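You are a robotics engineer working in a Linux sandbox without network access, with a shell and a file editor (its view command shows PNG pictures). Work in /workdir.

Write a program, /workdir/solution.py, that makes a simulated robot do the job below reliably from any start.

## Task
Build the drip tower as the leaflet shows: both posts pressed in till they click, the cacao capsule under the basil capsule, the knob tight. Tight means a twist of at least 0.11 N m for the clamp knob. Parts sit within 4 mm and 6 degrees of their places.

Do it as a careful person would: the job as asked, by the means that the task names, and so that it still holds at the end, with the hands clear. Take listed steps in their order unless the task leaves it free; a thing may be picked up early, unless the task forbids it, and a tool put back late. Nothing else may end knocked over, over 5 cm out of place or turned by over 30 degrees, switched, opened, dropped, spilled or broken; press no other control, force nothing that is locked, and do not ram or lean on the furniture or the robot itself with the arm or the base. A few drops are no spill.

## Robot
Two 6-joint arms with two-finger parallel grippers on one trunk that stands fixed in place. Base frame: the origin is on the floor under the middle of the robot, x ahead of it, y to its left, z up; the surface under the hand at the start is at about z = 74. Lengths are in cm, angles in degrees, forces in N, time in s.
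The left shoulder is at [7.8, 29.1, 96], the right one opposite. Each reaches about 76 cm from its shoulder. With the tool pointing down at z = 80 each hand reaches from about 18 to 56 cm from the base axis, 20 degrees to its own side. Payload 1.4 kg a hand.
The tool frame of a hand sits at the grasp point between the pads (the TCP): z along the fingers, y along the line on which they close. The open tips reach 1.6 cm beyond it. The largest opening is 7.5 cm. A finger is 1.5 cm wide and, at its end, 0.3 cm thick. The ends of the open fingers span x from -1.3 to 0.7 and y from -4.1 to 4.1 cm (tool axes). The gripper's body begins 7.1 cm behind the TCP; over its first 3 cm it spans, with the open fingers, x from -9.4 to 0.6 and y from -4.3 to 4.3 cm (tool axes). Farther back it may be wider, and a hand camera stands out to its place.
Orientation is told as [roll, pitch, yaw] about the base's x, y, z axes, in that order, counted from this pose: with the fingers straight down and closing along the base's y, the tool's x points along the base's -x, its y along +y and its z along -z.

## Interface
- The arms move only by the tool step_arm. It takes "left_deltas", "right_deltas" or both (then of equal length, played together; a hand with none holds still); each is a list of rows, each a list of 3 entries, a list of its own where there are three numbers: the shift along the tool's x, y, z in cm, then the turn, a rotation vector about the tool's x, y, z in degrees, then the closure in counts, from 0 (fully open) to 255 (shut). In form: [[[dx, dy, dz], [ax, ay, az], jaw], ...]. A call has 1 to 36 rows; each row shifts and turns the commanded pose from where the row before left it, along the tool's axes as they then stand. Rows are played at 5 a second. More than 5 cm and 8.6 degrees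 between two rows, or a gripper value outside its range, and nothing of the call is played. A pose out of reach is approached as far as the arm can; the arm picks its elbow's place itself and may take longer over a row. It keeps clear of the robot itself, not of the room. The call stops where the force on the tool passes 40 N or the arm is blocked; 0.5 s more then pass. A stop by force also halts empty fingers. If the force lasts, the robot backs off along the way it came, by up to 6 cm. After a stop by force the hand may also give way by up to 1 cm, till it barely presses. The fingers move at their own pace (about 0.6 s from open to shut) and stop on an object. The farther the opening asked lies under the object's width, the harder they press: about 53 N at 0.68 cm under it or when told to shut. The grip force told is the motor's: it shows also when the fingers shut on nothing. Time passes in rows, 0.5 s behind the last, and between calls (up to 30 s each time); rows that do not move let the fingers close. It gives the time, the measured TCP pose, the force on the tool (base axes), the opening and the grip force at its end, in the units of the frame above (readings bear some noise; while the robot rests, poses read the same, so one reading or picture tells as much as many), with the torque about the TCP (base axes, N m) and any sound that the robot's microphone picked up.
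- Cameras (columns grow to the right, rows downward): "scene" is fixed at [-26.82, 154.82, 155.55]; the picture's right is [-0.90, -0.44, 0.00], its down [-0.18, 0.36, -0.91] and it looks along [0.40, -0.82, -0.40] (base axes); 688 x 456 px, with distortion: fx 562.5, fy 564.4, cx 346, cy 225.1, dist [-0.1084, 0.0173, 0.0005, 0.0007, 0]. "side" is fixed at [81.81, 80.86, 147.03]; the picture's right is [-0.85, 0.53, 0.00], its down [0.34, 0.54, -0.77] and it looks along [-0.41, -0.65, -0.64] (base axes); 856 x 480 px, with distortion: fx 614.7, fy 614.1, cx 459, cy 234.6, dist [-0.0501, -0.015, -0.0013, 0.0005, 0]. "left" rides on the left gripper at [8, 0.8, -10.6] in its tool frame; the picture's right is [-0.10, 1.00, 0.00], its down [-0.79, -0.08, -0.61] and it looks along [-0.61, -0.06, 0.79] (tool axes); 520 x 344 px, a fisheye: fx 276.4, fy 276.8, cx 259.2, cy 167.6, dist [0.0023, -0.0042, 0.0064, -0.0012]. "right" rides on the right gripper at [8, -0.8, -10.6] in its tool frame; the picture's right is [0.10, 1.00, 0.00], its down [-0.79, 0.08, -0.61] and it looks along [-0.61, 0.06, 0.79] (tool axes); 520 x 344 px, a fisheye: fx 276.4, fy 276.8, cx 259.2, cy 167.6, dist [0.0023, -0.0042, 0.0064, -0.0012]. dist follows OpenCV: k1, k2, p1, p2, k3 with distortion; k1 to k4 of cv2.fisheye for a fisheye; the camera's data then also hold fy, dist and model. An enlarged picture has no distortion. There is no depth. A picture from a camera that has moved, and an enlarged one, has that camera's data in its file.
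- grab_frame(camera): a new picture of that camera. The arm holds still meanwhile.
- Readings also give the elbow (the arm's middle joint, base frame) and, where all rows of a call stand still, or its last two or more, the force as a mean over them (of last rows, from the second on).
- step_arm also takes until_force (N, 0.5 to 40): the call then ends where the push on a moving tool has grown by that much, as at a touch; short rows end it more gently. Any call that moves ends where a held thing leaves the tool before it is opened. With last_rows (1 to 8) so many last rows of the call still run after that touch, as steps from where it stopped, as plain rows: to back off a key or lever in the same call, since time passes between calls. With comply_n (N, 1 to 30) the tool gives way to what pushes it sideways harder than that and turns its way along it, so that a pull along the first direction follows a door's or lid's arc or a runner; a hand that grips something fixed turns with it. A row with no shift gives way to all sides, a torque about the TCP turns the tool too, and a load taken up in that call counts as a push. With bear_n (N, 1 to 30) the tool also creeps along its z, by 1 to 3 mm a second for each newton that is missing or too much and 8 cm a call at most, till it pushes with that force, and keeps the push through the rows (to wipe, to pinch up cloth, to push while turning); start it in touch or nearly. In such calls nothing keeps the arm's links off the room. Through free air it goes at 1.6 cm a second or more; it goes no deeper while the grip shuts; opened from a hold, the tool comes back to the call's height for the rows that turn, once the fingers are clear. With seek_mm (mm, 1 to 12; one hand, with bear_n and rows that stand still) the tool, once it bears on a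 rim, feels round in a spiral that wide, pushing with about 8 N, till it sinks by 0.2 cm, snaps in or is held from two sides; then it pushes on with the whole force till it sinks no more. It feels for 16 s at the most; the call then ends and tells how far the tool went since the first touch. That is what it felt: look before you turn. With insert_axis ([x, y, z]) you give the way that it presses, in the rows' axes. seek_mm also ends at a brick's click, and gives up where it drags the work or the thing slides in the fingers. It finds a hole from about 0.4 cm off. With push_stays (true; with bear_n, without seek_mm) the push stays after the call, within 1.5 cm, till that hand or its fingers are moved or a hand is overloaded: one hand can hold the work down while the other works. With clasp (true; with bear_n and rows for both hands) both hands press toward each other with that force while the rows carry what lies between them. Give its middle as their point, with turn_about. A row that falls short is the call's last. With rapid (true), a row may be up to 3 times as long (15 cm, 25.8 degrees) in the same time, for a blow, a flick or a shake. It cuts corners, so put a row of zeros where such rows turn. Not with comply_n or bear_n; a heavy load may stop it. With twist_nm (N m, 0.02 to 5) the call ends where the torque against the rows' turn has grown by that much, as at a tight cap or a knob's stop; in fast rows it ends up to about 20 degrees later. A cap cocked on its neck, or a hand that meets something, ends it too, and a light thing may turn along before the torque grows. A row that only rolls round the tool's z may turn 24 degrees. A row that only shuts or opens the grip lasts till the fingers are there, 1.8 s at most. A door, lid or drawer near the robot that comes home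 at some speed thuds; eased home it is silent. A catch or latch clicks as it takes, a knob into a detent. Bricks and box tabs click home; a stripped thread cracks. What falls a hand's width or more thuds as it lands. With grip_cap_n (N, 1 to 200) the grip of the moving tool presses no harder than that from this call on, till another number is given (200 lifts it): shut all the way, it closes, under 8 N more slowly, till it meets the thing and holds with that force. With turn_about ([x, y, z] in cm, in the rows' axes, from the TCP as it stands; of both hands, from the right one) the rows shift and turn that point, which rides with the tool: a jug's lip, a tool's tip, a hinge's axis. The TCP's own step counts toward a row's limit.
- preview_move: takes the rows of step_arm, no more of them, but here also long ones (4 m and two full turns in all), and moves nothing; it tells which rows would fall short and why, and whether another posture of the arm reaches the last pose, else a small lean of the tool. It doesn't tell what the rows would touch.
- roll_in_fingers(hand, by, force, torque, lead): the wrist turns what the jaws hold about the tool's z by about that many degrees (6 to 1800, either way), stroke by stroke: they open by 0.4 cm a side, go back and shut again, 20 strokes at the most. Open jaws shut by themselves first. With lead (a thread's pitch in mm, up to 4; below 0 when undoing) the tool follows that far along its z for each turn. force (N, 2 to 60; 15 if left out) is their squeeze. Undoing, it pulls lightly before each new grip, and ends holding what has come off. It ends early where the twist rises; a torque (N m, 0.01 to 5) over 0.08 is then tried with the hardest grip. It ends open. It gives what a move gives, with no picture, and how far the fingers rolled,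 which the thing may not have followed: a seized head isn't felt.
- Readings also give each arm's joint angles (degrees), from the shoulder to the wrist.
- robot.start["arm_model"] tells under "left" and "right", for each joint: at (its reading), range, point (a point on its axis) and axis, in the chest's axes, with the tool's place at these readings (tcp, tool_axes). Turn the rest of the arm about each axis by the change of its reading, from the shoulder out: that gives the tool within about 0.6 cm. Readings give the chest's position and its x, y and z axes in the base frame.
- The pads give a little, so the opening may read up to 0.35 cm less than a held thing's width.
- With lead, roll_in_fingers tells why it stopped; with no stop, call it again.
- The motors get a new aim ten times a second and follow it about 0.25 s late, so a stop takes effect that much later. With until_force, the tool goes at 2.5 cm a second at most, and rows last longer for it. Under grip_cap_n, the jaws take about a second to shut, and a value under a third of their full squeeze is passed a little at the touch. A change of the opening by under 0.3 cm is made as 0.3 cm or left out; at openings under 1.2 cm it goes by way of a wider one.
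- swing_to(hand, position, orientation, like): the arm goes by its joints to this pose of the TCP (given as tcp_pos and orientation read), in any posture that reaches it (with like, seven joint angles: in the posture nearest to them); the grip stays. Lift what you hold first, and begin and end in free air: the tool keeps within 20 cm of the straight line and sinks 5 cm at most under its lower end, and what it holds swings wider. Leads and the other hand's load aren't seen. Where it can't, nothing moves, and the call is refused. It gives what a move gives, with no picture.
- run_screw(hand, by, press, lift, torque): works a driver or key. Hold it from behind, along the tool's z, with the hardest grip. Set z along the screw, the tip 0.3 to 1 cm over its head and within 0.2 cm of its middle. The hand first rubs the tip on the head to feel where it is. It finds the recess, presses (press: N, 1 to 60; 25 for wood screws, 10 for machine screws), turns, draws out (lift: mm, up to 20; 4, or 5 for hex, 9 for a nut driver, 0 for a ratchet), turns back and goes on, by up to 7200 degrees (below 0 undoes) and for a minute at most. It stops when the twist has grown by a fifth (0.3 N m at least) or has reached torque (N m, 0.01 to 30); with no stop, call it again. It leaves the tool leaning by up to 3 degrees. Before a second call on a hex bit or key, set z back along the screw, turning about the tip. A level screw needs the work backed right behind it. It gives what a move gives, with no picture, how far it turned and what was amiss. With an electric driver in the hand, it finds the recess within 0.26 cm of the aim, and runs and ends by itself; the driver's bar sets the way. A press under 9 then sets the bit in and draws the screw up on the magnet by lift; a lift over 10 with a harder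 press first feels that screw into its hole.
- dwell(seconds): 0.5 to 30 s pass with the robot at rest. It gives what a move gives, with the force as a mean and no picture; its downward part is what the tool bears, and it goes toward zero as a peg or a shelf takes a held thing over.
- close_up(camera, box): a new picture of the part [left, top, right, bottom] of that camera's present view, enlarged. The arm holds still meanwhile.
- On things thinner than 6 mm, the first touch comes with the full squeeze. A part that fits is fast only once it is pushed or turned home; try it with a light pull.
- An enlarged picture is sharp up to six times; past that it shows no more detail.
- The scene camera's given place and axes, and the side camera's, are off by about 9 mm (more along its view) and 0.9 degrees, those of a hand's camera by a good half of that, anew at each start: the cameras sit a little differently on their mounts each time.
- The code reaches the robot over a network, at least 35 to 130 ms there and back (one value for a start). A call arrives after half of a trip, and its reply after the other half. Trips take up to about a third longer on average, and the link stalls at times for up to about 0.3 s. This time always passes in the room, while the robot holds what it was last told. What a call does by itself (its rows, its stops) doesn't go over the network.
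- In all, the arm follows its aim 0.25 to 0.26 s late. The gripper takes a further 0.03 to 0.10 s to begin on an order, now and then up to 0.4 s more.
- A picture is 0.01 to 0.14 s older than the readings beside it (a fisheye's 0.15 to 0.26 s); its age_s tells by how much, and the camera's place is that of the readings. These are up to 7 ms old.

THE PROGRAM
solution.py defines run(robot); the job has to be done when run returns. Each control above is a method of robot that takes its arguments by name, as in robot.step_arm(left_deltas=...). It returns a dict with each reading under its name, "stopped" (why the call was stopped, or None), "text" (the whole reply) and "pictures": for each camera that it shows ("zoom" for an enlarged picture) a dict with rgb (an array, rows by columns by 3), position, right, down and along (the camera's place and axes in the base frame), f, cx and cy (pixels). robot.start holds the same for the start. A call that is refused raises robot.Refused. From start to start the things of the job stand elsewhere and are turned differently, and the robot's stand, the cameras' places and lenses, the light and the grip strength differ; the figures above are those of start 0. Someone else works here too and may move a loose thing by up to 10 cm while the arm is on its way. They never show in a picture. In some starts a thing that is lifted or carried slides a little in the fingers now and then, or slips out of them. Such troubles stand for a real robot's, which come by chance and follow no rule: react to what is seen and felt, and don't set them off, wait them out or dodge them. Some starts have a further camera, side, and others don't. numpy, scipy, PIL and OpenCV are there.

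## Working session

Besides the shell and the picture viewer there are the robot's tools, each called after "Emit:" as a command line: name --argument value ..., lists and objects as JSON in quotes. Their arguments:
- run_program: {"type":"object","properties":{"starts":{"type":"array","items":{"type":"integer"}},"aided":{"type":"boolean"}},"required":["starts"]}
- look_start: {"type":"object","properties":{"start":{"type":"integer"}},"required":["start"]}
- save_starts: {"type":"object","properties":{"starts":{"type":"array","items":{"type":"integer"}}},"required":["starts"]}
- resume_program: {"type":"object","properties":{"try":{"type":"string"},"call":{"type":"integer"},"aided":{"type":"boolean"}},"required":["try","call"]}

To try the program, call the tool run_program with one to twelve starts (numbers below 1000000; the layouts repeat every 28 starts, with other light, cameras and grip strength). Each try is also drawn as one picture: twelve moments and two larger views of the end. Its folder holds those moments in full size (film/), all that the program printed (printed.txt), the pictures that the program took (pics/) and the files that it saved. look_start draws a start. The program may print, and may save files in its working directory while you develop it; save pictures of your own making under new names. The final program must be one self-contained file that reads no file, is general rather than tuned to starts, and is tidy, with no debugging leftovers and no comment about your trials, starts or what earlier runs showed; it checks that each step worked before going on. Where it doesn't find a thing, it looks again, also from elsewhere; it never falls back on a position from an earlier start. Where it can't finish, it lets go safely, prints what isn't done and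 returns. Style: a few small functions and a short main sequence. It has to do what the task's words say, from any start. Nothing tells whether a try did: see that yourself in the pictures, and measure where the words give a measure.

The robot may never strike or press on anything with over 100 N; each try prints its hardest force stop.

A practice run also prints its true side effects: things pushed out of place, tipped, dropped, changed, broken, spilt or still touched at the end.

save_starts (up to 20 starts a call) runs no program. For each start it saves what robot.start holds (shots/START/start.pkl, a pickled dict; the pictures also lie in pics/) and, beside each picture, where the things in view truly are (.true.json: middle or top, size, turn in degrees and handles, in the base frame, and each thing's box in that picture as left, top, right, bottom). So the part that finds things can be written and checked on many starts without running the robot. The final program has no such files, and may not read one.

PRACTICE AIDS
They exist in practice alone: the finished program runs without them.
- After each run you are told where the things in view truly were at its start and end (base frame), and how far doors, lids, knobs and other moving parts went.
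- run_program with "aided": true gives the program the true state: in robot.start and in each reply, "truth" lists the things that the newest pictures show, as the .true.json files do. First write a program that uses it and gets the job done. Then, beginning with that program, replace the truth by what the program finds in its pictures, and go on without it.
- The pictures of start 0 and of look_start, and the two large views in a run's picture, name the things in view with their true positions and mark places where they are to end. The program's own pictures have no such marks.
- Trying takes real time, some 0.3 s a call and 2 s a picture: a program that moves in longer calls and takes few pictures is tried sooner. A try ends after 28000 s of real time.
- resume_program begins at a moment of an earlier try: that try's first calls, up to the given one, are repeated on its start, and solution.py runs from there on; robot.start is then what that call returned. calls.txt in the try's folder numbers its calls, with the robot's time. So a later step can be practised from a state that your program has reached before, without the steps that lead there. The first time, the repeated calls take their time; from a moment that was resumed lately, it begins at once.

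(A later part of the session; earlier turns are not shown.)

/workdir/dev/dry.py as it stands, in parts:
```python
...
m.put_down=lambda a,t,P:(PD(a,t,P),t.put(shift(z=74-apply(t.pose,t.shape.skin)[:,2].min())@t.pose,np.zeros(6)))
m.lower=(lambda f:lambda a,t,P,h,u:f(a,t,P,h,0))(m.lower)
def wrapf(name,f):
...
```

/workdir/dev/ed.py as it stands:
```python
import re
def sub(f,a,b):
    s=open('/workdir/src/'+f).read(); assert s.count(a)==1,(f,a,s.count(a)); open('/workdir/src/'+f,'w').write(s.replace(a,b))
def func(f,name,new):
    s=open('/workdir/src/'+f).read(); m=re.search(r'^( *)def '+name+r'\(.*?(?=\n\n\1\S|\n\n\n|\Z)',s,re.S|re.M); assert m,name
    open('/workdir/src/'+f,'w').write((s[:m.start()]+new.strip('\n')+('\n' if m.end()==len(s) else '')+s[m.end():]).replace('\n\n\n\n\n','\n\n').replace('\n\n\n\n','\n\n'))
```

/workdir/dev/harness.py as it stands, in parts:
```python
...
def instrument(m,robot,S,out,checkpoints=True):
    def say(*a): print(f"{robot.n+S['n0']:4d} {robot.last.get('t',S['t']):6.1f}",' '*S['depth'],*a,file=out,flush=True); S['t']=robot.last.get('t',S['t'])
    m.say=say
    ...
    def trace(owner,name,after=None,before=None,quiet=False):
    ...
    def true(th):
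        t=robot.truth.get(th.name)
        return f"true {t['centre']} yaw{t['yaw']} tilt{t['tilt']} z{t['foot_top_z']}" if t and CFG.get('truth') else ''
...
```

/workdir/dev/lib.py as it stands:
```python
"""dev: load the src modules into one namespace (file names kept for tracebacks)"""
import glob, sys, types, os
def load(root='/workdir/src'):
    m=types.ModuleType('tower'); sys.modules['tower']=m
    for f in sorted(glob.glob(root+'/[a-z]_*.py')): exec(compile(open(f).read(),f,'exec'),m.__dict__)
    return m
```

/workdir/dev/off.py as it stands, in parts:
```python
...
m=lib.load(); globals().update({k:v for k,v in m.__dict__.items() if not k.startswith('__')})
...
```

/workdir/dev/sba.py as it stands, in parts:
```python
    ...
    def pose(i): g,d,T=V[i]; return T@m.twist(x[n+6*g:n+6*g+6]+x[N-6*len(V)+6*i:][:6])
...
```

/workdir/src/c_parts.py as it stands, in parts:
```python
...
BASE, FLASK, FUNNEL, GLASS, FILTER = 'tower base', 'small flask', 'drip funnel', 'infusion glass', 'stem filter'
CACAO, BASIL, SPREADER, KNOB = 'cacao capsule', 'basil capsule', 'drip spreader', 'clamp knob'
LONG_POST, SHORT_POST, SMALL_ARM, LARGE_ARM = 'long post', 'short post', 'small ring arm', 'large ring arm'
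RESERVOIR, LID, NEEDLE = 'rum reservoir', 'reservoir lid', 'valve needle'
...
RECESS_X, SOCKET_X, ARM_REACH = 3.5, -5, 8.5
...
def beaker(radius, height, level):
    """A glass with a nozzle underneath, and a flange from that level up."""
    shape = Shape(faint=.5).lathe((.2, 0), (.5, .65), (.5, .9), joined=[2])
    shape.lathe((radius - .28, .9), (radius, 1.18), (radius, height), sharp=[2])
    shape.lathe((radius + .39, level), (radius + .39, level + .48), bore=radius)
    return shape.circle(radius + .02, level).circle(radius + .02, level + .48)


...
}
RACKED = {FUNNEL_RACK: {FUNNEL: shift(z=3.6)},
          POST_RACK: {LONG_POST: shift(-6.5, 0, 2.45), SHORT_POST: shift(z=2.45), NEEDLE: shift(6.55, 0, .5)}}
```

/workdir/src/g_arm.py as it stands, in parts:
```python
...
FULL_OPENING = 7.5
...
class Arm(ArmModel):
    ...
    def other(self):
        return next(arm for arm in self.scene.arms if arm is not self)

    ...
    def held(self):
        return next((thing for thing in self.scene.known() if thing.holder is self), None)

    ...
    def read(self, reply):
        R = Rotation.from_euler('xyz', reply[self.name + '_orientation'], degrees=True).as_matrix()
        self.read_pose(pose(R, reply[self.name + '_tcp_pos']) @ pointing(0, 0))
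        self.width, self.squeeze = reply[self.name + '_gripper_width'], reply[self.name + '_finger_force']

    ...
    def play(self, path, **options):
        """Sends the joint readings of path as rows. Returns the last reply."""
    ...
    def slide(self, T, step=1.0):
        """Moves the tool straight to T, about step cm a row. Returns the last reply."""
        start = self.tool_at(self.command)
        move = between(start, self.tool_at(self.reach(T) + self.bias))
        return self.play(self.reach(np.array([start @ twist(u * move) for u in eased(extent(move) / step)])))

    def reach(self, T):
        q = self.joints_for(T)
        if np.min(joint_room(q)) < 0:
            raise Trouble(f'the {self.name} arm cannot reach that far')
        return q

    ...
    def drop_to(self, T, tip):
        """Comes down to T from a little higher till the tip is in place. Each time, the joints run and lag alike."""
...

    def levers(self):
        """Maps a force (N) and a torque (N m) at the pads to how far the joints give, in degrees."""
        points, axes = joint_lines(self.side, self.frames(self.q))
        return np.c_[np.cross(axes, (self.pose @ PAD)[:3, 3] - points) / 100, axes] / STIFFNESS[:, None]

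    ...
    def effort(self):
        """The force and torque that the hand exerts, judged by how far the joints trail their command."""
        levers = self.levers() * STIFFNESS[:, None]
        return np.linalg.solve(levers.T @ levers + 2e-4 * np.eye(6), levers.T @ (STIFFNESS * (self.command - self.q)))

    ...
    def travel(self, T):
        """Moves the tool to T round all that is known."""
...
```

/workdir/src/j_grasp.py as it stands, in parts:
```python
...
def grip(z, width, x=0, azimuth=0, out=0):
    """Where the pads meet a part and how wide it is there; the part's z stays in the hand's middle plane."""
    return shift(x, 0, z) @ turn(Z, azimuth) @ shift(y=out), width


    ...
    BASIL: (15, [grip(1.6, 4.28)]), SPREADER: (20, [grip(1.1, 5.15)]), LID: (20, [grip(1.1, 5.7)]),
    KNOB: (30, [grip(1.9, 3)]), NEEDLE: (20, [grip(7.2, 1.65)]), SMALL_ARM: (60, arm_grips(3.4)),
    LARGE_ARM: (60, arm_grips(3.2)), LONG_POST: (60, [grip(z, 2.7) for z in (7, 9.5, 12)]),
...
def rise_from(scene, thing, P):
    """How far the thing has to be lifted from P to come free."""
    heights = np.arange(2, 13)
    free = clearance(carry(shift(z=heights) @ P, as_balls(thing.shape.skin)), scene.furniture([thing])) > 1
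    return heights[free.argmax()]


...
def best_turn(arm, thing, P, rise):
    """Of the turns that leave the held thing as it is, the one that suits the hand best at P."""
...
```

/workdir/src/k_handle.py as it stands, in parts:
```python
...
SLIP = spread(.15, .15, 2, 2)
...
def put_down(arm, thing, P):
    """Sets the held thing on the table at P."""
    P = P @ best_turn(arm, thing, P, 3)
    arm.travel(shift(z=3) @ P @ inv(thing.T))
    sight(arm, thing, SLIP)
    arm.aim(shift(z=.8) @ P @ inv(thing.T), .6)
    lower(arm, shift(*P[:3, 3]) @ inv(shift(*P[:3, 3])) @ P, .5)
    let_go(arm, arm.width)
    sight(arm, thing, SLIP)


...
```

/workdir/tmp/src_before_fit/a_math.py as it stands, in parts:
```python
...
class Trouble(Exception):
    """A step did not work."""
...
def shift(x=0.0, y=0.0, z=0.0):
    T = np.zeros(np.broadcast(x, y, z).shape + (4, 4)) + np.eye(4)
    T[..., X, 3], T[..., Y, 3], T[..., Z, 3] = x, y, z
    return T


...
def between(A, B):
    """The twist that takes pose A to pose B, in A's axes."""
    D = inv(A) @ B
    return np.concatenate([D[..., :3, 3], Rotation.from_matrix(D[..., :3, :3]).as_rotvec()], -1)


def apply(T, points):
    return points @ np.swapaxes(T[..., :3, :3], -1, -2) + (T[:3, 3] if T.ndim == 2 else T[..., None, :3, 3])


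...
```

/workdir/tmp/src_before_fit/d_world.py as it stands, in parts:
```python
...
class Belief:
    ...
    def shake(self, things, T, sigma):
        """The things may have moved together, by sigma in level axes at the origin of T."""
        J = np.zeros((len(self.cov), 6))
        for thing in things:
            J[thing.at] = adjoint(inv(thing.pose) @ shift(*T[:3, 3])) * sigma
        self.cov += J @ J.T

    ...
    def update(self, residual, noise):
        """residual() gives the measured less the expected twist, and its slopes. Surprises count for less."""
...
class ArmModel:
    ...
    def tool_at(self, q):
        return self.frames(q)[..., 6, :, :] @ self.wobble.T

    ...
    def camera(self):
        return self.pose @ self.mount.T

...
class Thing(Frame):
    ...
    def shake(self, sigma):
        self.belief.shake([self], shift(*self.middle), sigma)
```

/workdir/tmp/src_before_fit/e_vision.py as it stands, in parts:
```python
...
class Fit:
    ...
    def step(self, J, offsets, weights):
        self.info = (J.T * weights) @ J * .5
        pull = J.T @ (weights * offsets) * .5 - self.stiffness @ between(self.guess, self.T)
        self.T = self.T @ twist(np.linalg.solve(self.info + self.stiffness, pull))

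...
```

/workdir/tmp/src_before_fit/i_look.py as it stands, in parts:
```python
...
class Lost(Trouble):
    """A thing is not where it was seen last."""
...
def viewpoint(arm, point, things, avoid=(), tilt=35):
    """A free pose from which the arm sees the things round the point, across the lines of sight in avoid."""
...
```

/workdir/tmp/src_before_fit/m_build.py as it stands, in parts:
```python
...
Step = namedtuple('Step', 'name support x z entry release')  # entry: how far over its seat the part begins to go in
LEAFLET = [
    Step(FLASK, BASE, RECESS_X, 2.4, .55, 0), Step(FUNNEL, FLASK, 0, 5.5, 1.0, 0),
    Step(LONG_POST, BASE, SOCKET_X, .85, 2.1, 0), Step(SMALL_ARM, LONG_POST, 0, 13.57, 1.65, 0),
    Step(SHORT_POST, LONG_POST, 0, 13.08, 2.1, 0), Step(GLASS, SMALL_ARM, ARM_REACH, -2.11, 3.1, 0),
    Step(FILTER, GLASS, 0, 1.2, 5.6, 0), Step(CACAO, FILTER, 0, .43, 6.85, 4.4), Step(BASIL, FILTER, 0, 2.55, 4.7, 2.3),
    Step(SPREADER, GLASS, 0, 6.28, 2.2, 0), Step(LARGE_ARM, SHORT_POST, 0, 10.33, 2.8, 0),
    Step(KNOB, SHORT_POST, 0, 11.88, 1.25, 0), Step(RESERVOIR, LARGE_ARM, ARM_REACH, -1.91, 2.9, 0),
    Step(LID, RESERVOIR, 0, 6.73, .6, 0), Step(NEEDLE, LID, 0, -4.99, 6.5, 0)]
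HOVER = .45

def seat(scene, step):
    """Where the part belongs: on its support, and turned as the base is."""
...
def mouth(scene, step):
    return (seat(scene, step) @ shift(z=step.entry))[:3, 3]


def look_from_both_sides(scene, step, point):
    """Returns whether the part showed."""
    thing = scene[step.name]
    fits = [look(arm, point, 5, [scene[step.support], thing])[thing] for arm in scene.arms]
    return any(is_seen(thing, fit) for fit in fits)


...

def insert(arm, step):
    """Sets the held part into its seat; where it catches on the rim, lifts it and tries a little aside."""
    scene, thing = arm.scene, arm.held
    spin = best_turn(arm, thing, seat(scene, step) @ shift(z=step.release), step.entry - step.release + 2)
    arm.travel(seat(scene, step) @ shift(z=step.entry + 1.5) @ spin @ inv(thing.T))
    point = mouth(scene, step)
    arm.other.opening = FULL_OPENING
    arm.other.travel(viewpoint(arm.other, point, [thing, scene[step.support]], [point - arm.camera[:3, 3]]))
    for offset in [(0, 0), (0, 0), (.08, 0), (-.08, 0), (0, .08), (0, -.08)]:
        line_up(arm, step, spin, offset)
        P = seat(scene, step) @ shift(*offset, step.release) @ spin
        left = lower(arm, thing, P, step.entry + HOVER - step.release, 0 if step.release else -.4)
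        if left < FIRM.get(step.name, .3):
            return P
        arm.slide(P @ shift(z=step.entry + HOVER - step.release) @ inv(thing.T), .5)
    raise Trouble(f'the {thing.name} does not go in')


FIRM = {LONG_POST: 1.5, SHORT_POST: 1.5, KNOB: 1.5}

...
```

```bash
cd /workdir/dev; python - <<'E'
from ed import *
func('k_handle.py','lower','''
def lower(arm, P, up, depth):
    """Lowers the held thing along up to P, and aims that much deeper at the end. Returns how far above P it stays."""
    def height():
        return (arm.held.pose - P)[:3, 3] @ up
    for aim in np.linspace(height(), -depth, 2 + int((height() + depth) / 1.4))[1:]:
        arm.slide(shift(*aim * up) @ P @ inv(arm.held.T), .25)
        if height() > max(aim + .6, .25):
            arm.wiggle(.3)
            if height() > aim + .6:
                break
    return height()
''')
sub('k_handle.py','lower(arm, shift(*P[:3, 3]) @ inv(shift(*P[:3, 3])) @ P, .5)','lower(arm, P, np.array([0, 0, 1]), .6)')
sub('g_arm.py','    def levers(self):','''    def wiggle(self, radius):
        """Circles round the present aim, so that a part that has caught on a rim slips in."""
        u = np.linspace(0, 1, 25)[1:]
        x, y = radius * np.sin(np.pi * u).clip(0) ** .5 * [np.cos(5 * np.pi * u), np.sin(5 * np.pi * u)]
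        self.play(self.reach(shift(x, y) @ self.tool_at(self.command)))

    def levers(self):''')
s=open('/workdir/src/m_build.py').read()
a,b=s.index('LEAFLET = ['),s.index('HOVER =')
s=s[:a]+'''LEAFLET = [
    Step(FLASK, BASE, RECESS_X, 2.4, .6, 0), Step(FUNNEL, FLASK, 0, 5.6, .9, 0),
    Step(LONG_POST, BASE, SOCKET_X, .94, 2.06, 0), Step(SMALL_ARM, LONG_POST, 0, 13.57, 1.62, 0),
    Step(SHORT_POST, LONG_POST, 0, 13.2, 2, 0), Step(GLASS, SMALL_ARM, ARM_REACH, -2.42, 2.5, 0),
    Step(FILTER, GLASS, 0, 1.2, 5.7, 0), Step(CACAO, FILTER, 0, .5, 6.75, 4.5), Step(BASIL, FILTER, 0, 2.67, 4.58, 2.3),
    Step(SPREADER, GLASS, 0, 6.3, 2.15, 0), Step(LARGE_ARM, SHORT_POST, 0, 10.35, 1.45, 0),
    Step(KNOB, SHORT_POST, 0, 11.94, 1.15, 0), Step(RESERVOIR, LARGE_ARM, ARM_REACH, -2.22, 2.3, 0),
    Step(LID, RESERVOIR, 0, 6.8, .6, 0), Step(NEEDLE, LID, 0, -4.8, 6.4, 0)]
'''+s[b:]
open('/workdir/src/m_build.py','w').write(s)
func('m_build.py','line_up','''
def line_up(arm, step, spin):
    """Brings the held part right over its seat, by looking from both sides."""
    scene, thing, doubt = arm.scene, arm.held, SLIP
    for attempt in range(4):
        thing.shake(doubt)
        seen = look_from_both_sides(scene, step, mouth(scene, step) + [0, 0, 1])
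        if not seen and doubt[0] > SLIP[0]:
            raise Lost(thing)
        doubt = SLIP / 6 if seen else 4 * SLIP
        P = seat(scene, step) @ shift(z=step.entry + HOVER) @ spin
        miss = between(thing.pose, P)
        if seen and attempt and norm(miss[:2]) < .08 and norm(miss[3:]) < 1.5 * DEG:
            return
        if seen:
            arm.drop_to(P @ inv(thing.T), thing.T[:3, 3])
''')
func('m_build.py','insert','''
def insert(arm, step):
    """Sets the held part into its seat; where it catches on the rim, lifts it and lines it up anew."""
    scene, thing = arm.scene, arm.held
    rise = rise_from(scene, thing, seat(scene, step))
    spin = best_turn(arm, thing, seat(scene, step) @ shift(z=step.release), rise - step.release)
    arm.travel(seat(scene, step) @ shift(z=rise + .5) @ spin @ inv(thing.T))
    arm.aim(seat(scene, step) @ shift(z=step.entry + 1.2) @ spin @ inv(thing.T), .5)
    point = mouth(scene, step)
    arm.other.opening = FULL_OPENING
    arm.other.travel(viewpoint(arm.other, point, [thing, scene[step.support]], [point - arm.camera[:3, 3]]))
    for _ in range(4):
        line_up(arm, step, spin)
        P = seat(scene, step) @ shift(z=step.release) @ spin
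        if lower(arm, P, P[:3, Z], 0 if step.release else .6) < FIRM.get(step.name, .35):
            return P
        arm.slide(P @ shift(z=step.entry + 1.2 - step.release) @ inv(thing.T), .5)
    raise Trouble(f'the {thing.name} does not go in')
''')
sub('m_build.py','step.entry - step.release + 2)\n    if not grasp','step.entry - step.release + 2.5)\n    if not grasp')
sub('c_parts.py','''{FUNNEL: shift(z=3.6)},''','''{FUNNEL: shift(z=3.6)},''')
E
cat off.py; export OMP_NUM_THREADS=1 OPENBLAS_NUM_THREADS=1; (timeout 550 python t6.py 011_start0 011_start5 011_start13 > ../tmp/d1 2>&1 &) ; timeout 550 python t6.py 011_start19 012_start0 012_start14; sleep 10; cat ../tmp/d1
```

```text
import sys,time,pickle,glob; sys.path.insert(0,'/workdir/dev')
import lib,rec,numpy as np,cv2,json
np.set_printoptions(precision=2,suppress=True,linewidth=200)
m=lib.load(); globals().update({k:v for k,v in m.__dict__.items() if not k.startswith('__')})
def truth(s):
    th={}
    for f in glob.glob(f'/workdir/shots/{s}/pics/*.true.json'):
        for t in json.load(open(f))['things']: th[t['name']]=t
    return th
def tpose(t):
    T=shift(*t['centre'][:2],t['foot_top_z'][0])@turn(Z,t['yaw'])
    return T@shift({SMALL_ARM:-5.2,LARGE_ARM:-5.35}.get(t['name'],0))
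def load_views(run):
    log=rec.calls(run)
    class R:
        start=rec.unpack(log[0][2])
        def grab_frame(**k): return R.r
        close_up=grab_frame
    sc=Scene(); arms={n:Arm(R,sc,n) for n in('left','right')}; whole=[]; enl=[]
    for k,a,r in log[1:]:
        if k=='step_arm':
            for x in sc.arms: x.read(r)
        else: R.r=rec.unpack(r); (whole if k=='grab_frame' else enl).append(arms[a['camera']].snap())
    return sc,whole,enl,{t['name']:t for t in R.start['truth']}
def overlay(sc,view,k=1,things=None,gam=.8):
    with view:
        p=view.picture; im=cv2.resize((255*(p.rgb[:,:,::-1]/255)**gam).astype(np.uint8),None,fx=k,fy=k,interpolation=cv2.INTER_CUBIC)
        for t in things or sc.known():
            T=inv(view.arm.camera)@t.pose; P,_=visible_edges(p,t.shape,T,sc.screens(view.arm,[t])+[(t.shape,T,-.03)])
            for x,y in p.pixels(apply(T,P)): cv2.circle(im,(int((x*k+(k-1)/2)*16),int((y*k+(k-1)/2)*16)),14,(255,0,255),-1,cv2.LINE_AA,4)
    return im
def sheet(ims,cols,path='/workdir/tmp/a.png'):
    h,w=max(i.shape[0] for i in ims),max(i.shape[1] for i in ims); ims=[cv2.copyMakeBorder(i,0,h-i.shape[0],0,w-i.shape[1],0) for i in ims]; ims+=[ims[0]*0]*(-len(ims)%cols)
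    cv2.imwrite(path,np.vstack([np.hstack(ims[i:i+cols]) for i in range(0,len(ims),cols)]))
011_start19 61s fla 111/0 gla 99/74 res 92/72 fil 103/0 cap 100/0 cap 101/0 spr 91/0 lid 103/0 kno 101/0 arm 96/71 arm 97/0 rac 92/0 rac 91/0 0.853
012_start0 75s fla 104/0 gla 100/71 res 91/0 [rum reservoir:0.24 lean 17/0] fil 92/0 cap 101/0 cap 95/0 spr 87/77 lid 99/77 kno 100/0 arm 95/0 arm 95/0 rac 90/0 rac 89/0 0.848
012_start14 72s fla 104/0 gla 94/71 res 88/66 [rum reservoir:0.41 lean 16/27] fil 97/0 cap 102/0 cap 101/0 spr 86/77 lid 92/75 kno 100/0 arm 97/0 arm 91/0 rac 93/0 rac 94/0 0.859
011_start0 62s fla 106/0 gla 99/72 res 86/67 fil 95/0 cap 101/0 cap 96/0 spr 86/82 lid 93/71 kno 98/0 arm 97/0 arm 95/0 rac 94/0 rac 87/0 0.855
011_start5 64s fla 118/77 gla 94/83 res 104/0 [rum reservoir:0.34 lean 24/27] fil 100/0 cap 103/0 cap 103/0 spr 92/78 lid 106/88 kno 99/0 arm 99/80 arm 96/72 rac 96/0 rac 96/0 0.893
011_start13 71s fla 112/0 gla 91/0 res 98/0 [rum reservoir:0.10 lean 95/96] fil 99/0 cap 99/0 cap 102/0 spr 84/80 lid 101/79 kno 99/0 arm 95/0 arm 95/0 rac 94/0 rac 91/0 0.856
```

Emit:
run_program --starts '[1,4]' --aided true

```text
start 1: the program ran to its end; ended at 131 s after 111 calls; force stops 0; side effects: dt arm low is still touched; picture: runs/015_start1/film.png
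truly, at the start (base frame, cm): tower base middle [48.4, 6.6, 75.5], turned -167.0 degrees; small flask middle [52.3, 48.5, 77.2], turned -114.0 degrees; drip funnel middle [71.1, 16.2, 79.1], turned -93.0 degrees; small ring arm middle [39.7, -12.2, 74.8], turned -90.0 degrees; large ring arm middle [49.5, -9.9, 74.8], turned -88.0 degrees; infusion glass middle [40.7, 51.9, 77.4], turned -91.0 degrees; stem filter middle [33.0, 30.2, 77.6], turned -171.0 degrees; cacao capsule middle [43.0, -26.9, 75.1], turned 116.0 degrees; basil capsule middle [52.2, -40.9, 75.1], turned -11.0 degrees; drip spreader middle [53.6, 22.1, 74.8], turned -80.0 degrees; rum reservoir middle [36.1, 42.6, 77.7], turned 30.0 degrees; reservoir lid middle [46.9, 35.0, 74.8], turned -73.0 degrees; valve needle middle [68.0, -24.1, 78.5], turned -62.0 degrees; long post middle [61.9, -12.5, 84.0], turned -62.0 degrees; short post middle [64.9, -18.3, 83.0], turned -62.0 degrees; clamp knob middle [35.3, -22.8, 75.3], turned -105.0 degrees
truly, at the end (base frame, cm): tower base middle [48.4, 6.6, 75.5], turned -167.0 degrees; small flask middle [52.3, 48.5, 77.2], turned -114.0 degrees; drip funnel middle [71.1, 16.2, 79.1], turned -93.0 degrees; small ring arm middle [39.2, -35.7, 74.8], turned 178.0 degrees; large ring arm middle [49.5, -9.9, 74.8], turned -88.0 degrees; infusion glass middle [40.7, 51.9, 77.4], turned -91.0 degrees; stem filter middle [33.0, 30.2, 77.6], turned -171.0 degrees; cacao capsule middle [43.0, -26.9, 75.1], turned 116.0 degrees; basil capsule middle [52.2, -40.9, 75.1], turned -11.0 degrees; drip spreader middle [53.6, 22.1, 74.8], turned -80.0 degrees; rum reservoir middle [36.1, 42.6, 77.7], turned 30.0 degrees; reservoir lid middle [46.9, 35.0, 74.8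], turned -73.0 degrees; valve needle middle [68.0, -24.1, 78.5], turned -62.0 degrees; long post middle [61.9, -12.5, 84.0], turned -62.0 degrees; short post middle [64.9, -18.3, 83.0], turned -62.0 degrees; clamp knob middle [35.3, -22.8, 75.3], turned -105.0 degrees
ended: LinAlgError('1-dimensional array given. Array must be at least two-dimensional')
0 built; calls 111 wall 124 cpu 38

start 4: the program ran to its end; ended at 129 s after 112 calls; force stops 0; side effects: dt arm low is still touched; picture: runs/015_start4/film.png
truly, at the start (base frame, cm): tower base middle [54.6, 4.5, 75.5], turned -173.0 degrees; small flask middle [48.3, 18.7, 77.2], turned -19.0 degrees; drip funnel middle [57.2, 28.0, 79.1], turned -90.0 degrees; small ring arm middle [30.8, -1.0, 74.8], turned 20.0 degrees; large ring arm middle [50.7, -14.7, 74.8], turned -172.0 degrees; infusion glass middle [66.0, 25.9, 77.4], turned 65.0 degrees; stem filter middle [45.4, 40.7, 77.6], turned -148.0 degrees; cacao capsule middle [42.0, -27.7, 75.1], turned -114.0 degrees; basil capsule middle [55.4, -37.1, 75.1], turned -146.0 degrees; drip spreader middle [35.9, 9.0, 74.8], turned -85.0 degrees; rum reservoir middle [47.2, 52.4, 77.7], turned 30.0 degrees; reservoir lid middle [35.5, 20.7, 74.8], turned -146.0 degrees; valve needle middle [66.6, -20.3, 78.5], turned -99.0 degrees; long post middle [68.6, -7.4, 84.0], turned -99.0 degrees; short post middle [67.6, -13.8, 83.0], turned -99.0 degrees; clamp knob middle [30.8, -30.2, 75.3], turned 38.0 degrees
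truly, at the end (base frame, cm): tower base middle [54.6, 4.5, 75.5], turned -173.0 degrees; small flask middle [48.3, 18.7, 77.2], turned -19.0 degrees; drip funnel middle [57.2, 28.0, 79.1], turned -90.0 degrees; small ring arm middle [40.6, -41.3, 74.9], turned 179.0 degrees; large ring arm middle [50.7, -14.7, 74.8], turned -172.0 degrees; infusion glass middle [66.0, 25.9, 77.4], turned 65.0 degrees; stem filter middle [45.4, 40.7, 77.6], turned -148.0 degrees; cacao capsule middle [42.0, -27.7, 75.1], turned -114.0 degrees; basil capsule middle [55.4, -37.1, 75.1], turned -146.0 degrees; drip spreader middle [35.9, 9.0, 74.8], turned -85.0 degrees; rum reservoir middle [47.2, 52.4, 77.7], turned 30.0 degrees; reservoir lid middle [35.5, 20.7, 74.8], turned -146.0 degrees; valve needle middle [66.6, -20.3, 78.5], turned -99.0 degrees; long post middle [68.6, -7.4, 84.0], turned -99.0 degrees; short post middle [67.6, -13.8, 83.0], turned -99.0 degrees; clamp knob middle [30.8, -30.2, 75.3], turned 38.0 degrees
ended: LinAlgError('1-dimensional array given. Array must be at least two-dimensional')
0 built; calls 112 wall 141 cpu 44
```

```bash
cd /workdir; tail -32 runs/015_start1/log.txt | cut -c1-200; tail -32 runs/015_start4/log.txt | head -12| cut -c1-200
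```

```text
    persist(scene, lambda: base_is_near(scene), lambda: bring_base_nearer(scene), 20)
                                                        ~~~~~~~~~~~~~~~~~^^^^^^^
  File "/workdir/dev/harness.py", line 32, in w
    try: r=f(*a,**k)
           ~^^^^^^^^
  File "/workdir/runs/015_start1/src/l_base.py", line 105, in bring_base_nearer
    return set_aside(scene, min(blockers, key=lambda thing: thing.middle[X]), swept)
  File "/workdir/dev/harness.py", line 32, in w
    try: r=f(*a,**k)
           ~^^^^^^^^
  File "/workdir/runs/015_start1/src/k_handle.py", line 77, in set_aside
    return put_down(grasp.arm, thing, P)
  File "/workdir/dev/harness.py", line 32, in w
    try: r=f(*a,**k)
           ~^^^^^^^^
  File "/workdir/runs/015_start1/src/k_handle.py", line 65, in put_down
    lower(arm, P, np.array([0, 0, 1]), .6)
    ~~~~~^^^^^^^^^^^^^^^^^^^^^^^^^^^^^^^^^
  File "/workdir/dev/harness.py", line 37, in w
    if after: after(r,*a)
              ~~~~~^^^^^^
  File "/workdir/dev/harness.py", line 59, in <lambda>
    trace(m,'lower',after=lambda r,a,t,P,*x:say(f' lowered to {r:.2f}',(m.inv(P)@t.pose)[:2,3],'effort',a.effort[:3]),quiet=True)
                                                                        ~~~~~^^^
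    _assert_stacked_square(a)
    ~~~~~~~~~~~~~~~~~~~~~~^^^
    raise LinAlgError('%d-dimensional array given. Array must be '
            'at least two-dimensional' % a.ndim)
numpy.linalg.LinAlgError: 1-dimensional array given. Array must be at least two-dimensional

    persist(scene, lambda: base_is_near(scene), lambda: bring_base_nearer(scene), 20)
                                                        ~~~~~~~~~~~~~~~~~^^^^^^^
  File "/workdir/dev/harness.py", line 32, in w
    try: r=f(*a,**k)
           ~^^^^^^^^
  File "/workdir/runs/015_start4/src/l_base.py", line 105, in bring_base_nearer
    return set_aside(scene, min(blockers, key=lambda thing: thing.middle[X]), swept)
  File "/workdir/dev/harness.py", line 32, in w
    try: r=f(*a,**k)
           ~^^^^^^^^
  File "/workdir/runs/015_start4/src/k_handle.py", line 77, in set_aside
    return put_down(grasp.arm, thing, P)
```

```bash
cd /workdir/dev; python - <<'E'
s=open('harness.py').read()
s=s.replace("""            if after: after(r,*a)
""","""            try:
                if after: after(r,*a)
            except Exception as e: say('trace error',name,repr(e))
""")
s=s.replace("""after=lambda r,a,t,P,*x:say(f' lowered to {r:.2f}',(m.inv(P)@t.pose)[:2,3],'effort',a.effort[:3]),quiet=True)""","""after=lambda r,a,P,*x:say(f' lowered to {r:.2f}',(a.held.pose-P)[:2,3],'effort',a.effort[:3],true(a.held)),quiet=True)
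    trace(m.Arm,'wiggle',before=lambda a,r:say(f' wiggle at z {a.pose[2,3]:.2f}'),after=lambda r,a,x:say(f'  -> z {a.pose[2,3]:.2f}'),quiet=True)
    trace(m.Arm,'drop_to',before=lambda a,T,tip:S.update(d=m.apply(T,tip)-m.apply(a.pose,tip),k=robot.n),after=lambda r,a,T,tip:say(' drop',S['d'],'x',robot.n-S['k'],'->',m.apply(T,tip)-m.apply(a.pose,tip)),quiet=True)""")
s=s.replace("""def say(*a): print(f"{robot.n+S['n0']:4d} {robot.last.get('t',S['t']):6.1f}",""","""def say(*a): print(f"{robot.n+S['n0']:4d}",""")
open('harness.py','w').write(s)
s=open('dry.py').read()
s=s.replace("m.lower=(lambda f:lambda a,t,P,h,u:f(a,t,P,h,0))(m.lower)","m.lower=(lambda f:lambda a,P,up,d:f(a,P,up,0))(m.lower)")
open('dry.py','w').write(s)
E
export OMP_NUM_THREADS=1 OPENBLAS_NUM_THREADS=1; timeout 500 python dry.py 1 4
```

```text
1 9s small:r15(1) >(42,-38) large:r15(2) >(51,-17) drag:l0x16 | flask:l20(1) funne:l45(3) long:r35(2) small:r20(2) short:r35(3) glass:l25(2) filte:l15(1) >(43,22) filte:l20(1) >(43,22) filte:l20(1) >(43,22) filte:l20(1) >(43,22) filte:l20(1) >(43,22) filte:l20(1) >(43,22) FAIL it took too many tries @
4 8s small:r10(2) >(45,-41) drag:l0x19 | flask:l20(1) funne:l20(1) long:r55(5) small:r25(2) short:r45(3) glass:l30(2) filte:l20(1) >(43,40) filte:l20(1) >(43,40) filte:l20(1) >(43,40) filte:l20(1) >(43,40) filte:l20(1) >(43,40) filte:l20(1) >(43,40) FAIL it took too many tries @
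```

```bash
cd /workdir/dev; python - <<'E'
from ed import *
sub('c_parts.py',"(radius, height), sharp=[2])","(radius, height), sharp=[2], bore=radius - .3)")
E
export OMP_NUM_THREADS=1 OPENBLAS_NUM_THREADS=1; timeout 500 python dry.py 1 4
```

```text
1 13s small:r15(1) >(42,-38) large:r15(2) >(51,-17) drag:l0x16 | flask:l20(1) funne:l45(3) long:r35(2) small:r20(2) short:r35(3) glass:l25(2) filte:l25(2) cacao:r20(2) basil:r25(2) sprea:l25(2) large:r30(3) knob:l35(2) reser:l30(2) lid:l35(2) needl:r40(2) >(43,-23) needl:r20(1) >(43,-23) needl:r20(1) >(43,-23) needl:r20(1) >(43,-23) needl:r20(1) >(43,-23) needl:r20(1) >(43,-23) FAIL it took too many tries @
4 13s small:r10(2) >(45,-41) drag:l0x19 | flask:l20(1) funne:l20(1) long:r55(5) small:r25(2) short:r45(3) glass:l30(2) filte:l25(2) cacao:r20(2) basil:r25(2) sprea:r20(2) large:r30(2) knob:l45(3) reser:l30(2) lid:r35(2) needl:r35(2) >(43,-20) needl:r20(1) >(43,-20) needl:r20(1) >(43,-20) needl:r20(1) >(43,-20) needl:r20(1) >(43,-20) needl:r20(1) >(43,-20) FAIL it took too many tries @
```

```bash
cd /workdir/dev; python - <<'E'
from ed import *
sub('j_grasp.py',"grip(7.2, 1.65)","grip(7.45, 1.65)")
E
export OMP_NUM_THREADS=1 OPENBLAS_NUM_THREADS=1; timeout 500 python dry.py 1 4
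```

```text
1 13s small:r15(1) >(42,-38) large:r15(2) >(51,-17) drag:l0x16 | flask:l20(1) funne:l45(3) long:r35(2) small:r20(2) short:r35(3) glass:l25(2) filte:l25(2) cacao:r20(2) basil:r25(2) sprea:l25(2) large:r30(3) knob:l35(2) reser:l30(2) lid:l35(2) needl:r40(4)
4 12s small:r10(2) >(45,-41) drag:l0x19 | flask:l20(1) funne:l20(1) long:r55(5) small:r25(2) short:r45(3) glass:l30(2) filte:l25(2) cacao:r20(2) basil:r25(2) sprea:r20(2) large:r30(2) knob:l45(3) reser:l30(2) lid:r35(2) needl:r40(4)
```

Emit:
run_program --starts '[1,4]' --aided true

```text
start 1: the program ran to its end; ended at 194 s after 148 calls; force stops 1, the hardest at 40 N; side effects: none; picture: runs/016_start1/film.png
truly, at the start (base frame, cm): tower base middle [48.4, 6.6, 75.5], turned -167.0 degrees; small flask middle [52.3, 48.5, 77.2], turned -114.0 degrees; drip funnel middle [71.1, 16.2, 79.1], turned -93.0 degrees; small ring arm middle [39.7, -12.2, 74.8], turned -90.0 degrees; large ring arm middle [49.5, -9.9, 74.8], turned -88.0 degrees; infusion glass middle [40.7, 51.9, 77.4], turned -91.0 degrees; stem filter middle [33.0, 30.2, 77.6], turned -171.0 degrees; cacao capsule middle [43.0, -26.9, 75.1], turned 116.0 degrees; basil capsule middle [52.2, -40.9, 75.1], turned -11.0 degrees; drip spreader middle [53.6, 22.1, 74.8], turned -80.0 degrees; rum reservoir middle [36.1, 42.6, 77.7], turned 30.0 degrees; reservoir lid middle [46.9, 35.0, 74.8], turned -73.0 degrees; valve needle middle [68.0, -24.1, 78.5], turned -62.0 degrees; long post middle [61.9, -12.5, 84.0], turned -62.0 degrees; short post middle [64.9, -18.3, 83.0], turned -62.0 degrees; clamp knob middle [35.3, -22.8, 75.3], turned -105.0 degrees
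truly, at the end (base frame, cm): tower base middle [48.3, 6.6, 75.5], turned -167.0 degrees; small flask middle [52.3, 48.5, 77.2], turned -114.0 degrees; drip funnel middle [71.1, 16.2, 79.1], turned -93.0 degrees; small ring arm middle [39.3, -35.8, 74.8], turned 178.0 degrees; large ring arm middle [45.5, -18.0, 74.8], turned 178.0 degrees; infusion glass middle [40.7, 51.9, 77.4], turned -91.0 degrees; stem filter middle [33.0, 30.2, 77.6], turned -171.0 degrees; cacao capsule middle [43.0, -26.9, 75.1], turned 116.0 degrees; basil capsule middle [52.2, -40.9, 75.1], turned -11.0 degrees; drip spreader middle [53.6, 22.1, 74.8], turned -80.0 degrees; rum reservoir middle [36.1, 42.6, 77.7], turned 30.0 degrees; reservoir lid middle [46.9, 35.0, 74.8], turned -73.0 degrees; valve needle middle [68.0, -24.1, 78.5], turned -62.0 degrees; long post middle [61.9, -12.5, 84.0], turned -62.0 degrees; short post middle [64.9, -18.3, 83.0], turned -62.0 degrees; clamp knob middle [35.3, -22.8, 75.3], turned -105.0 degrees
ended: Trouble('stopped in row 1 (left hand): the force on the tool passed its limit at 40 N (the readings are from after the stop); the commanded pose is now the measured one')
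0 built; calls 148 wall 191 cpu 47

start 4: the program ran to its end; ended at 243 s after 183 calls; force stops 1, the hardest at 40 N; side effects: dt base is still touched; picture: runs/016_start4/film.png
truly, at the start (base frame, cm): tower base middle [54.6, 4.5, 75.5], turned -173.0 degrees; small flask middle [48.3, 18.7, 77.2], turned -19.0 degrees; drip funnel middle [57.2, 28.0, 79.1], turned -90.0 degrees; small ring arm middle [30.8, -1.0, 74.8], turned 20.0 degrees; large ring arm middle [50.7, -14.7, 74.8], turned -172.0 degrees; infusion glass middle [66.0, 25.9, 77.4], turned 65.0 degrees; stem filter middle [45.4, 40.7, 77.6], turned -148.0 degrees; cacao capsule middle [42.0, -27.7, 75.1], turned -114.0 degrees; basil capsule middle [55.4, -37.1, 75.1], turned -146.0 degrees; drip spreader middle [35.9, 9.0, 74.8], turned -85.0 degrees; rum reservoir middle [47.2, 52.4, 77.7], turned 30.0 degrees; reservoir lid middle [35.5, 20.7, 74.8], turned -146.0 degrees; valve needle middle [66.6, -20.3, 78.5], turned -99.0 degrees; long post middle [68.6, -7.4, 84.0], turned -99.0 degrees; short post middle [67.6, -13.8, 83.0], turned -99.0 degrees; clamp knob middle [30.8, -30.2, 75.3], turned 38.0 degrees
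truly, at the end (base frame, cm): tower base middle [49.4, 0.3, 75.5], turned -170.0 degrees; small flask middle [48.3, 18.7, 77.2], turned -19.0 degrees; drip funnel middle [57.2, 28.0, 79.1], turned -90.0 degrees; small ring arm middle [40.9, -41.2, 74.8], turned 179.0 degrees; large ring arm middle [50.7, -14.7, 74.8], turned -172.0 degrees; infusion glass middle [66.0, 25.9, 77.4], turned 65.0 degrees; stem filter middle [45.4, 40.7, 77.6], turned -148.0 degrees; cacao capsule middle [42.0, -27.7, 75.1], turned -114.0 degrees; basil capsule middle [55.4, -37.1, 75.1], turned -146.0 degrees; drip spreader middle [35.9, 9.0, 74.8], turned -85.0 degrees; rum reservoir middle [47.2, 52.4, 77.7], turned 30.0 degrees; reservoir lid middle [35.5, 20.7, 74.8], turned -146.0 degrees; valve needle middle [66.6, -20.3, 78.5], turned -99.0 degrees; long post middle [68.6, -7.4, 84.0], turned -99.0 degrees; short post middle [67.6, -13.8, 83.0], turned -99.0 degrees; clamp knob middle [30.8, -30.2, 75.3], turned 38.0 degrees
ended: Trouble('stopped in row 1 (left hand): the force on the tool passed its limit at 40 N (the readings are from after the stop); the commanded pose is now the measured one')
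0 built; calls 183 wall 225 cpu 45
```

```bash
cd /workdir; grep -v '^  File\|^    [ ~a-z]*[~^]\|^    [a-z]' runs/016_start1/log.txt | cut -c1-220; echo;  grep -v '^  File\|^    [ ~a-z]*[~^]\|^    [a-z]' runs/016_start4/log.txt | cut -c1-220
```

```text
  94  missing [] leaning []
  94  bring_base_nearer
  94   set_aside small ring arm
  94    take small ring arm right tilt15 cost1.5
  97      look right arm:0.89/146 base:0.91/30 knob:0.67/20 arm:0.84/112
 100      look right arm:0.89/129 knob:0.56/19 arm:0.91/74
 105      look right arm:0.91/77 knob:0.47/21 arm:0.90/91
 105     held w 0.76 f 55.0 [-0.09 -0.38 -0.02  0.39  0.19  3.08]
 105    put_down right small ring arm
 108      look right arm:0.92/83 caps:0.94/69
 111      lowered to -0.03 [ 0.03 -0.07] effort [ 1.94  0.23 -6.78] true [39.2, -35.8, 74.8] yaw178.0 tilt0 z[74.0, 75.6]
 111     let_go right 0.76
 112       push [0. 0. 0. 0. 0. 0.] miss [ 0.04  0.06  0.05 -0.    0.1  -0.  ] effort [ 1.6   0.3  -0.68 -0.03  0.4  -0.03] F [0.5, 0.0, -1.5] w 0.76 z 75.95
 116      look right arm:0.88/137 caps:0.87/46 caps:0.96/17
 117  bring_base_nearer
 117   set_aside large ring arm
 117    take large ring arm right tilt15 cost1.9
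 120      look right arm:0.83/148 base:0.87/42 rack:0.89/23
 123      look right arm:0.86/134 base:0.90/26 rack:0.91/23
 128      look right arm:0.88/82 base:0.86/21 rack:0.92/24
 128     held w 0.78 f 55.0 [-0.11 -0.16  0.1   0.37 -0.21  1.44]
 128    put_down right large ring arm
 131      look right arm:0.90/86 caps:0.93/63 knob:0.75/52 rack:0.73/14
 134      lowered to 0.02 [-0.01 -0.1 ] effort [ 2.13  1.29 -4.57] true [45.5, -18.0, 74.8] yaw178.0 tilt0 z[74.0, 75.6]
 134     let_go right 0.80
 135       push [0. 0. 0. 0. 0. 0.] miss [ 0.04  0.03  0.03 -0.    0.    0.  ] effort [-0.07  0.25 -0.23 -0.04 -0.03 -0.01] F [0.6, 0.4, -0.4] w 0.8 z 75.75
 139      look right arm:0.82/142 caps:0.93/69 knob:0.78/32
 140  bring_base_nearer
 140   drag left tower base
 144     look left base:0.88/115
 147     push [ 0.   0.  -3.5  0.   0.   0. ] miss [ 0.07 -0.03  0.23 -0.23  0.22  0.02] effort [-6.68  5.13 -5.05 -1.33 -1.91 -0.37] F [3.5, -2.8, 4.1] w 3.98 z 78.08
 148     !! Trouble stopped in row 1 (left hand): the force on the tool passed its limit at 40 N (the readings are from after the stop); the commanded pose is now the measured one
 148  Traceback (most recent call last):
tower.Trouble: stopped in row 1 (left hand): the force on the tool passed its limit at 40 N (the readings are from after the stop); the commanded pose is now the measured one


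  94  missing [] leaning []
  94  bring_base_nearer
  94   set_aside small ring arm
  94    take small ring arm right tilt10 cost2.4
  97      look right arm:0.92/168 spre:0.83/21
 100      look right arm:0.89/156 spre:0.73/19
 105      look right arm:0.88/138 spre:0.84/27
 105     held w 0.76 f 50.3 [ 0.05  0.53  0.21  0.05  0.46 -2.37]
 105    put_down right small ring arm
 109      look right arm:0.90/132 caps:0.89/14
 112      lowered to -0.00 [ 0.06 -0.1 ] effort [-0.98 -0.18 -8.21] true [40.9, -41.2, 74.9] yaw179.0 tilt1 z[74.0, 75.7]
 112     let_go right 0.72
 113       push [0. 0. 0. 0. 0. 0.] miss [-0.03 -0.03  0.09  0.09 -0.    0.  ] effort [ 0.93 -0.79 -0.98  0.17  0.24  0.01] F [-0.4, -1.7, -1.7] w 0.72 z 76.02
 117      look right arm:0.91/166
 118  bring_base_nearer
 118   drag left tower base
 122     look left base:0.79/141 arm:0.85/90
 125     push [ 0.   0.  -3.5  0.   0.   0. ] miss [ 0.08 -0.12  0.15  0.4   0.09 -0.11] effort [10.2  -7.02 -3.07  1.83  2.62  0.55] F [-1.8, 3.1, 2.7] w 4.0 z 78.00
 127     push [ 0.  0. -7.  0.  0.  0.] miss [-0.63 -0.01 -0.02  0.1  -0.3  -0.29] effort [-3.35 -0.32 -6.93 -0.07 -0.69  0.06] F [-1.1, 4.2, 5.7] w 5.24 z 78.14
 128     push [-2.35 -0.23 -7.   -0.05 -0.48  0.04] miss [-1.44 -0.03 -0.02  0.11 -2.19 -0.28] effort [-5.89 -1.54 -6.37 -0.13 -0.89  0.14] F [-1.3, 6.0, 5.3] w 5.28 z 78.20
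 129     push [-4.83 -1.15 -7.   -0.11 -0.77  0.11] miss [-2.19 -0.06 -0.06  0.2  -2.99 -0.26] effort [-12.99  -1.49  -6.29  -0.66  -2.09   0.09] F [-1.8, 11.1, 5.4] w 5.28 z 78.21
 130     push [-10.54  -1.39  -7.    -0.5   -1.7    0.1 ] miss [-2.64 -0.17 -0.07  0.62 -4.21  0.93] effort [-13.16  -5.82  -5.45  -0.12  -1.33   0.26] F [10.6, 5.3, 4.5] w 5.28 z 78.29
 131     push [-12.38  -4.49  -7.    -0.23  -1.44   0.21] miss [-2.17 -0.3   0.02  1.25 -3.89  2.91] effort [ -7.61 -12.27  -5.06   1.23   0.77   0.45] F [12.9, 4.9, 7.5] w 5.28 z 78.34
 132     push [-9.04 -9.94 -7.    0.79  0.1   0.38] miss [-1.36 -0.27  0.1   0.94 -2.53  2.41] effort [-13.46  -8.23  -6.47   0.15  -0.37  -0.17] F [7.4, 11.8, 5.8] w 5.32 z 78.32
 133     push [-12.14  -8.74  -7.     0.34  -0.23  -0.01] miss [-1.04 -0.47  0.17  1.06 -1.53  0.65] effort [-20.63  -3.86  -7.26  -1.02  -1.9   -0.47] F [12.2, 8.6, 7.1] w 5.36 z 78.37
 134     push [-18.08  -5.33  -7.    -0.61  -1.4   -0.33] miss [ 1.07 -2.19  0.07  4.01  1.23 -3.93] effort [-25.45   5.49  -6.6   -2.51  -2.91  -0.22] F [12.9, 4.3, 5.8] w 7.44 z 78.41
 135     push [ 0.   0.  -3.5  0.   0.   0. ] miss [-0.47 -0.19  0.13  0.41 -0.58  0.03] effort [-3.14  1.45 -3.78 -0.45 -0.64 -0.07] F [6.7, -3.9, 2.6] w 7.48 z 78.55
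 137     push [0. 0. 0. 0. 0. 0.] miss [ 0.04 -0.07  0.19 -0.    0.02 -0.2 ] effort [-4.75  4.65 -1.21 -1.21 -1.31 -0.23] F [4.7, -4.8, -1.7] w 4.0 z 78.67
 140     look left base:0.74/124 spre:0.74/21 arm:0.94/159
 140    base [48.82  0.92] -167 wanted [ 38.88  -3.34 186.48] true [49.8, 0.7, 75.5] yaw-166.0 tilt0 z[74.0, 77.0]
 141  bring_base_nearer
 141   drag left tower base
 144     look left base:0.81/121 spre:0.87/59 arm:0.92/148
 147     push [ 0.   0.  -3.5  0.   0.   0. ] miss [ 0.19  0.01  0.17  0.05  0.38 -0.06] effort [ 3.09 -2.41 -4.05  0.67  0.68  0.16] F [0.2, -1.4, 4.4] w 3.96 z 78.02
 149     push [ 0.  0. -7.  0.  0.  0.] miss [-0.46 -0.29  0.06  0.99 -0.09  1.98] effort [-4.82  3.07 -6.99 -0.71 -1.04 -0.51] F [5.2, -3.6, 6.5] w 5.24 z 78.23
 150     push [-3.37  2.15 -7.   -0.5  -0.73 -0.36] miss [-0.92 -0.45  0.12  1.58 -0.6   3.28] effort [-9.98  5.82 -6.79 -1.36 -2.03 -1.11] F [8.1, -4.1, 5.6] w 5.24 z 78.30
 151     push [-8.    4.72 -7.   -1.1  -1.64 -0.89] miss [-0.87 -1.6   0.1   3.22 -1.9  -3.17] effort [-7.94  2.36 -4.95 -0.3  -0.76 -0.19] F [4.3, -0.1, 3.2] w 7.44 z 78.37
 152     push [ 0.   0.  -3.5  0.   0.   0. ] miss [-0.32 -0.14  0.05  0.41 -0.38 -0.04] effort [-0.14 -1.03 -3.3   0.24  0.12  0.09] F [-2.9, 2.5, 3.4] w 7.48 z 78.43
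 154     push [0. 0. 0. 0. 0. 0.] miss [-0.16 -0.03  0.16  0.01  0.1   0.01] effort [-5.52  4.34 -1.08 -1.16 -1.47 -0.27] F [4.5, -4.3, -1.0] w 3.96 z 78.63
 157     look left base:0.76/123 spre:0.82/60 arm:0.95/155
 157    base [48.67  0.71] -169 wanted [ 39.12  -2.31 180.41] true [49.6, 0.5, 75.5] yaw-168.0 tilt0 z[74.0, 77.0]
 158  bring_base_nearer
 158   drag left tower base
 161     look left base:0.82/121 spre:0.86/59 arm:0.94/156
 164     push [ 0.   0.  -3.5  0.   0.   0. ] miss [ 0.14 -0.05  0.16 -0.12  0.2  -0.04] effort [-9.81  9.45 -4.97 -2.39 -2.65 -0.6 ] F [-1.2, 0.0, 4.3] w 3.96 z 78.01
 166     push [ 0.  0. -7.  0.  0.  0.] miss [-0.41 -0.15  0.01  0.58  0.01  1.94] effort [-8.02  6.11 -7.27 -1.52 -1.93 -0.7 ] F [-1.0, 2.6, 5.7] w 5.28 z 78.18
 167     push [-5.61  4.28 -7.   -1.07 -1.35 -0.49] miss [-0.97 -0.39  0.11  1.37 -0.4   3.24] effort [-16.31  11.2   -7.19  -2.79  -3.75  -1.45] F [6.9, -3.2, 6.1] w 5.28 z 78.28
 168     push [-13.1    9.12  -7.    -2.27  -3.03  -1.16] miss [-1.4  -0.48  0.17  1.84 -1.79  3.62] effort [-14.3    7.37  -6.01  -1.81  -2.67  -1.65] F [6.2, -1.6, 4.8] w 5.28 z 78.38
 169     push [-13.94   7.9   -7.    -1.95  -2.78  -1.51] miss [-1.22 -1.67  0.11  3.13 -3.07 -4.3 ] effort [-13.84   5.29  -4.53  -1.16  -1.64  -0.55] F [8.9, -0.6, 2.7] w 7.44 z 78.42
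 170     push [ 0.   0.  -3.5  0.   0.   0. ] miss [-0.31 -0.1   0.    0.2  -0.49  0.06] effort [-2.88  2.03 -3.34 -0.54 -0.58 -0.15] F [-0.5, 1.3, 1.9] w 7.44 z 78.44
 172     push [0. 0. 0. 0. 0. 0.] miss [-0.13  0.05  0.1  -0.31 -0.12  0.2 ] effort [-6.98  6.75 -1.01 -1.79 -1.85 -0.53] F [-1.7, 2.1, 0.1] w 3.96 z 78.60
 175     look left base:0.76/123 spre:0.78/63 arm:0.94/161
 175    base [48.47  0.48] -170 wanted [ 39.12  -2.31 180.41] true [49.4, 0.3, 75.5] yaw-170.0 tilt0 z[74.0, 77.0]
 176  bring_base_nearer
 176   drag left tower base
 179     look left base:0.83/121 spre:0.83/62 arm:0.93/155
 182     push [ 0.   0.  -3.5  0.   0.   0. ] miss [ 0.1   0.03  0.16 -0.21  0.21  0.23] effort [-7.06  6.83 -4.79 -1.74 -1.95 -0.47] F [-0.2, -0.4, 3.7] w 3.92 z 78.01
 183     !! Trouble stopped in row 1 (left hand): the force on the tool passed its limit at 40 N (the readings are from after the stop); the commanded pose is now the measured one
 183  Traceback (most recent call last):
tower.Trouble: stopped in row 1 (left hand): the force on the tool passed its limit at 40 N (the readings are from after the stop); the commanded pose is now the measured one
```

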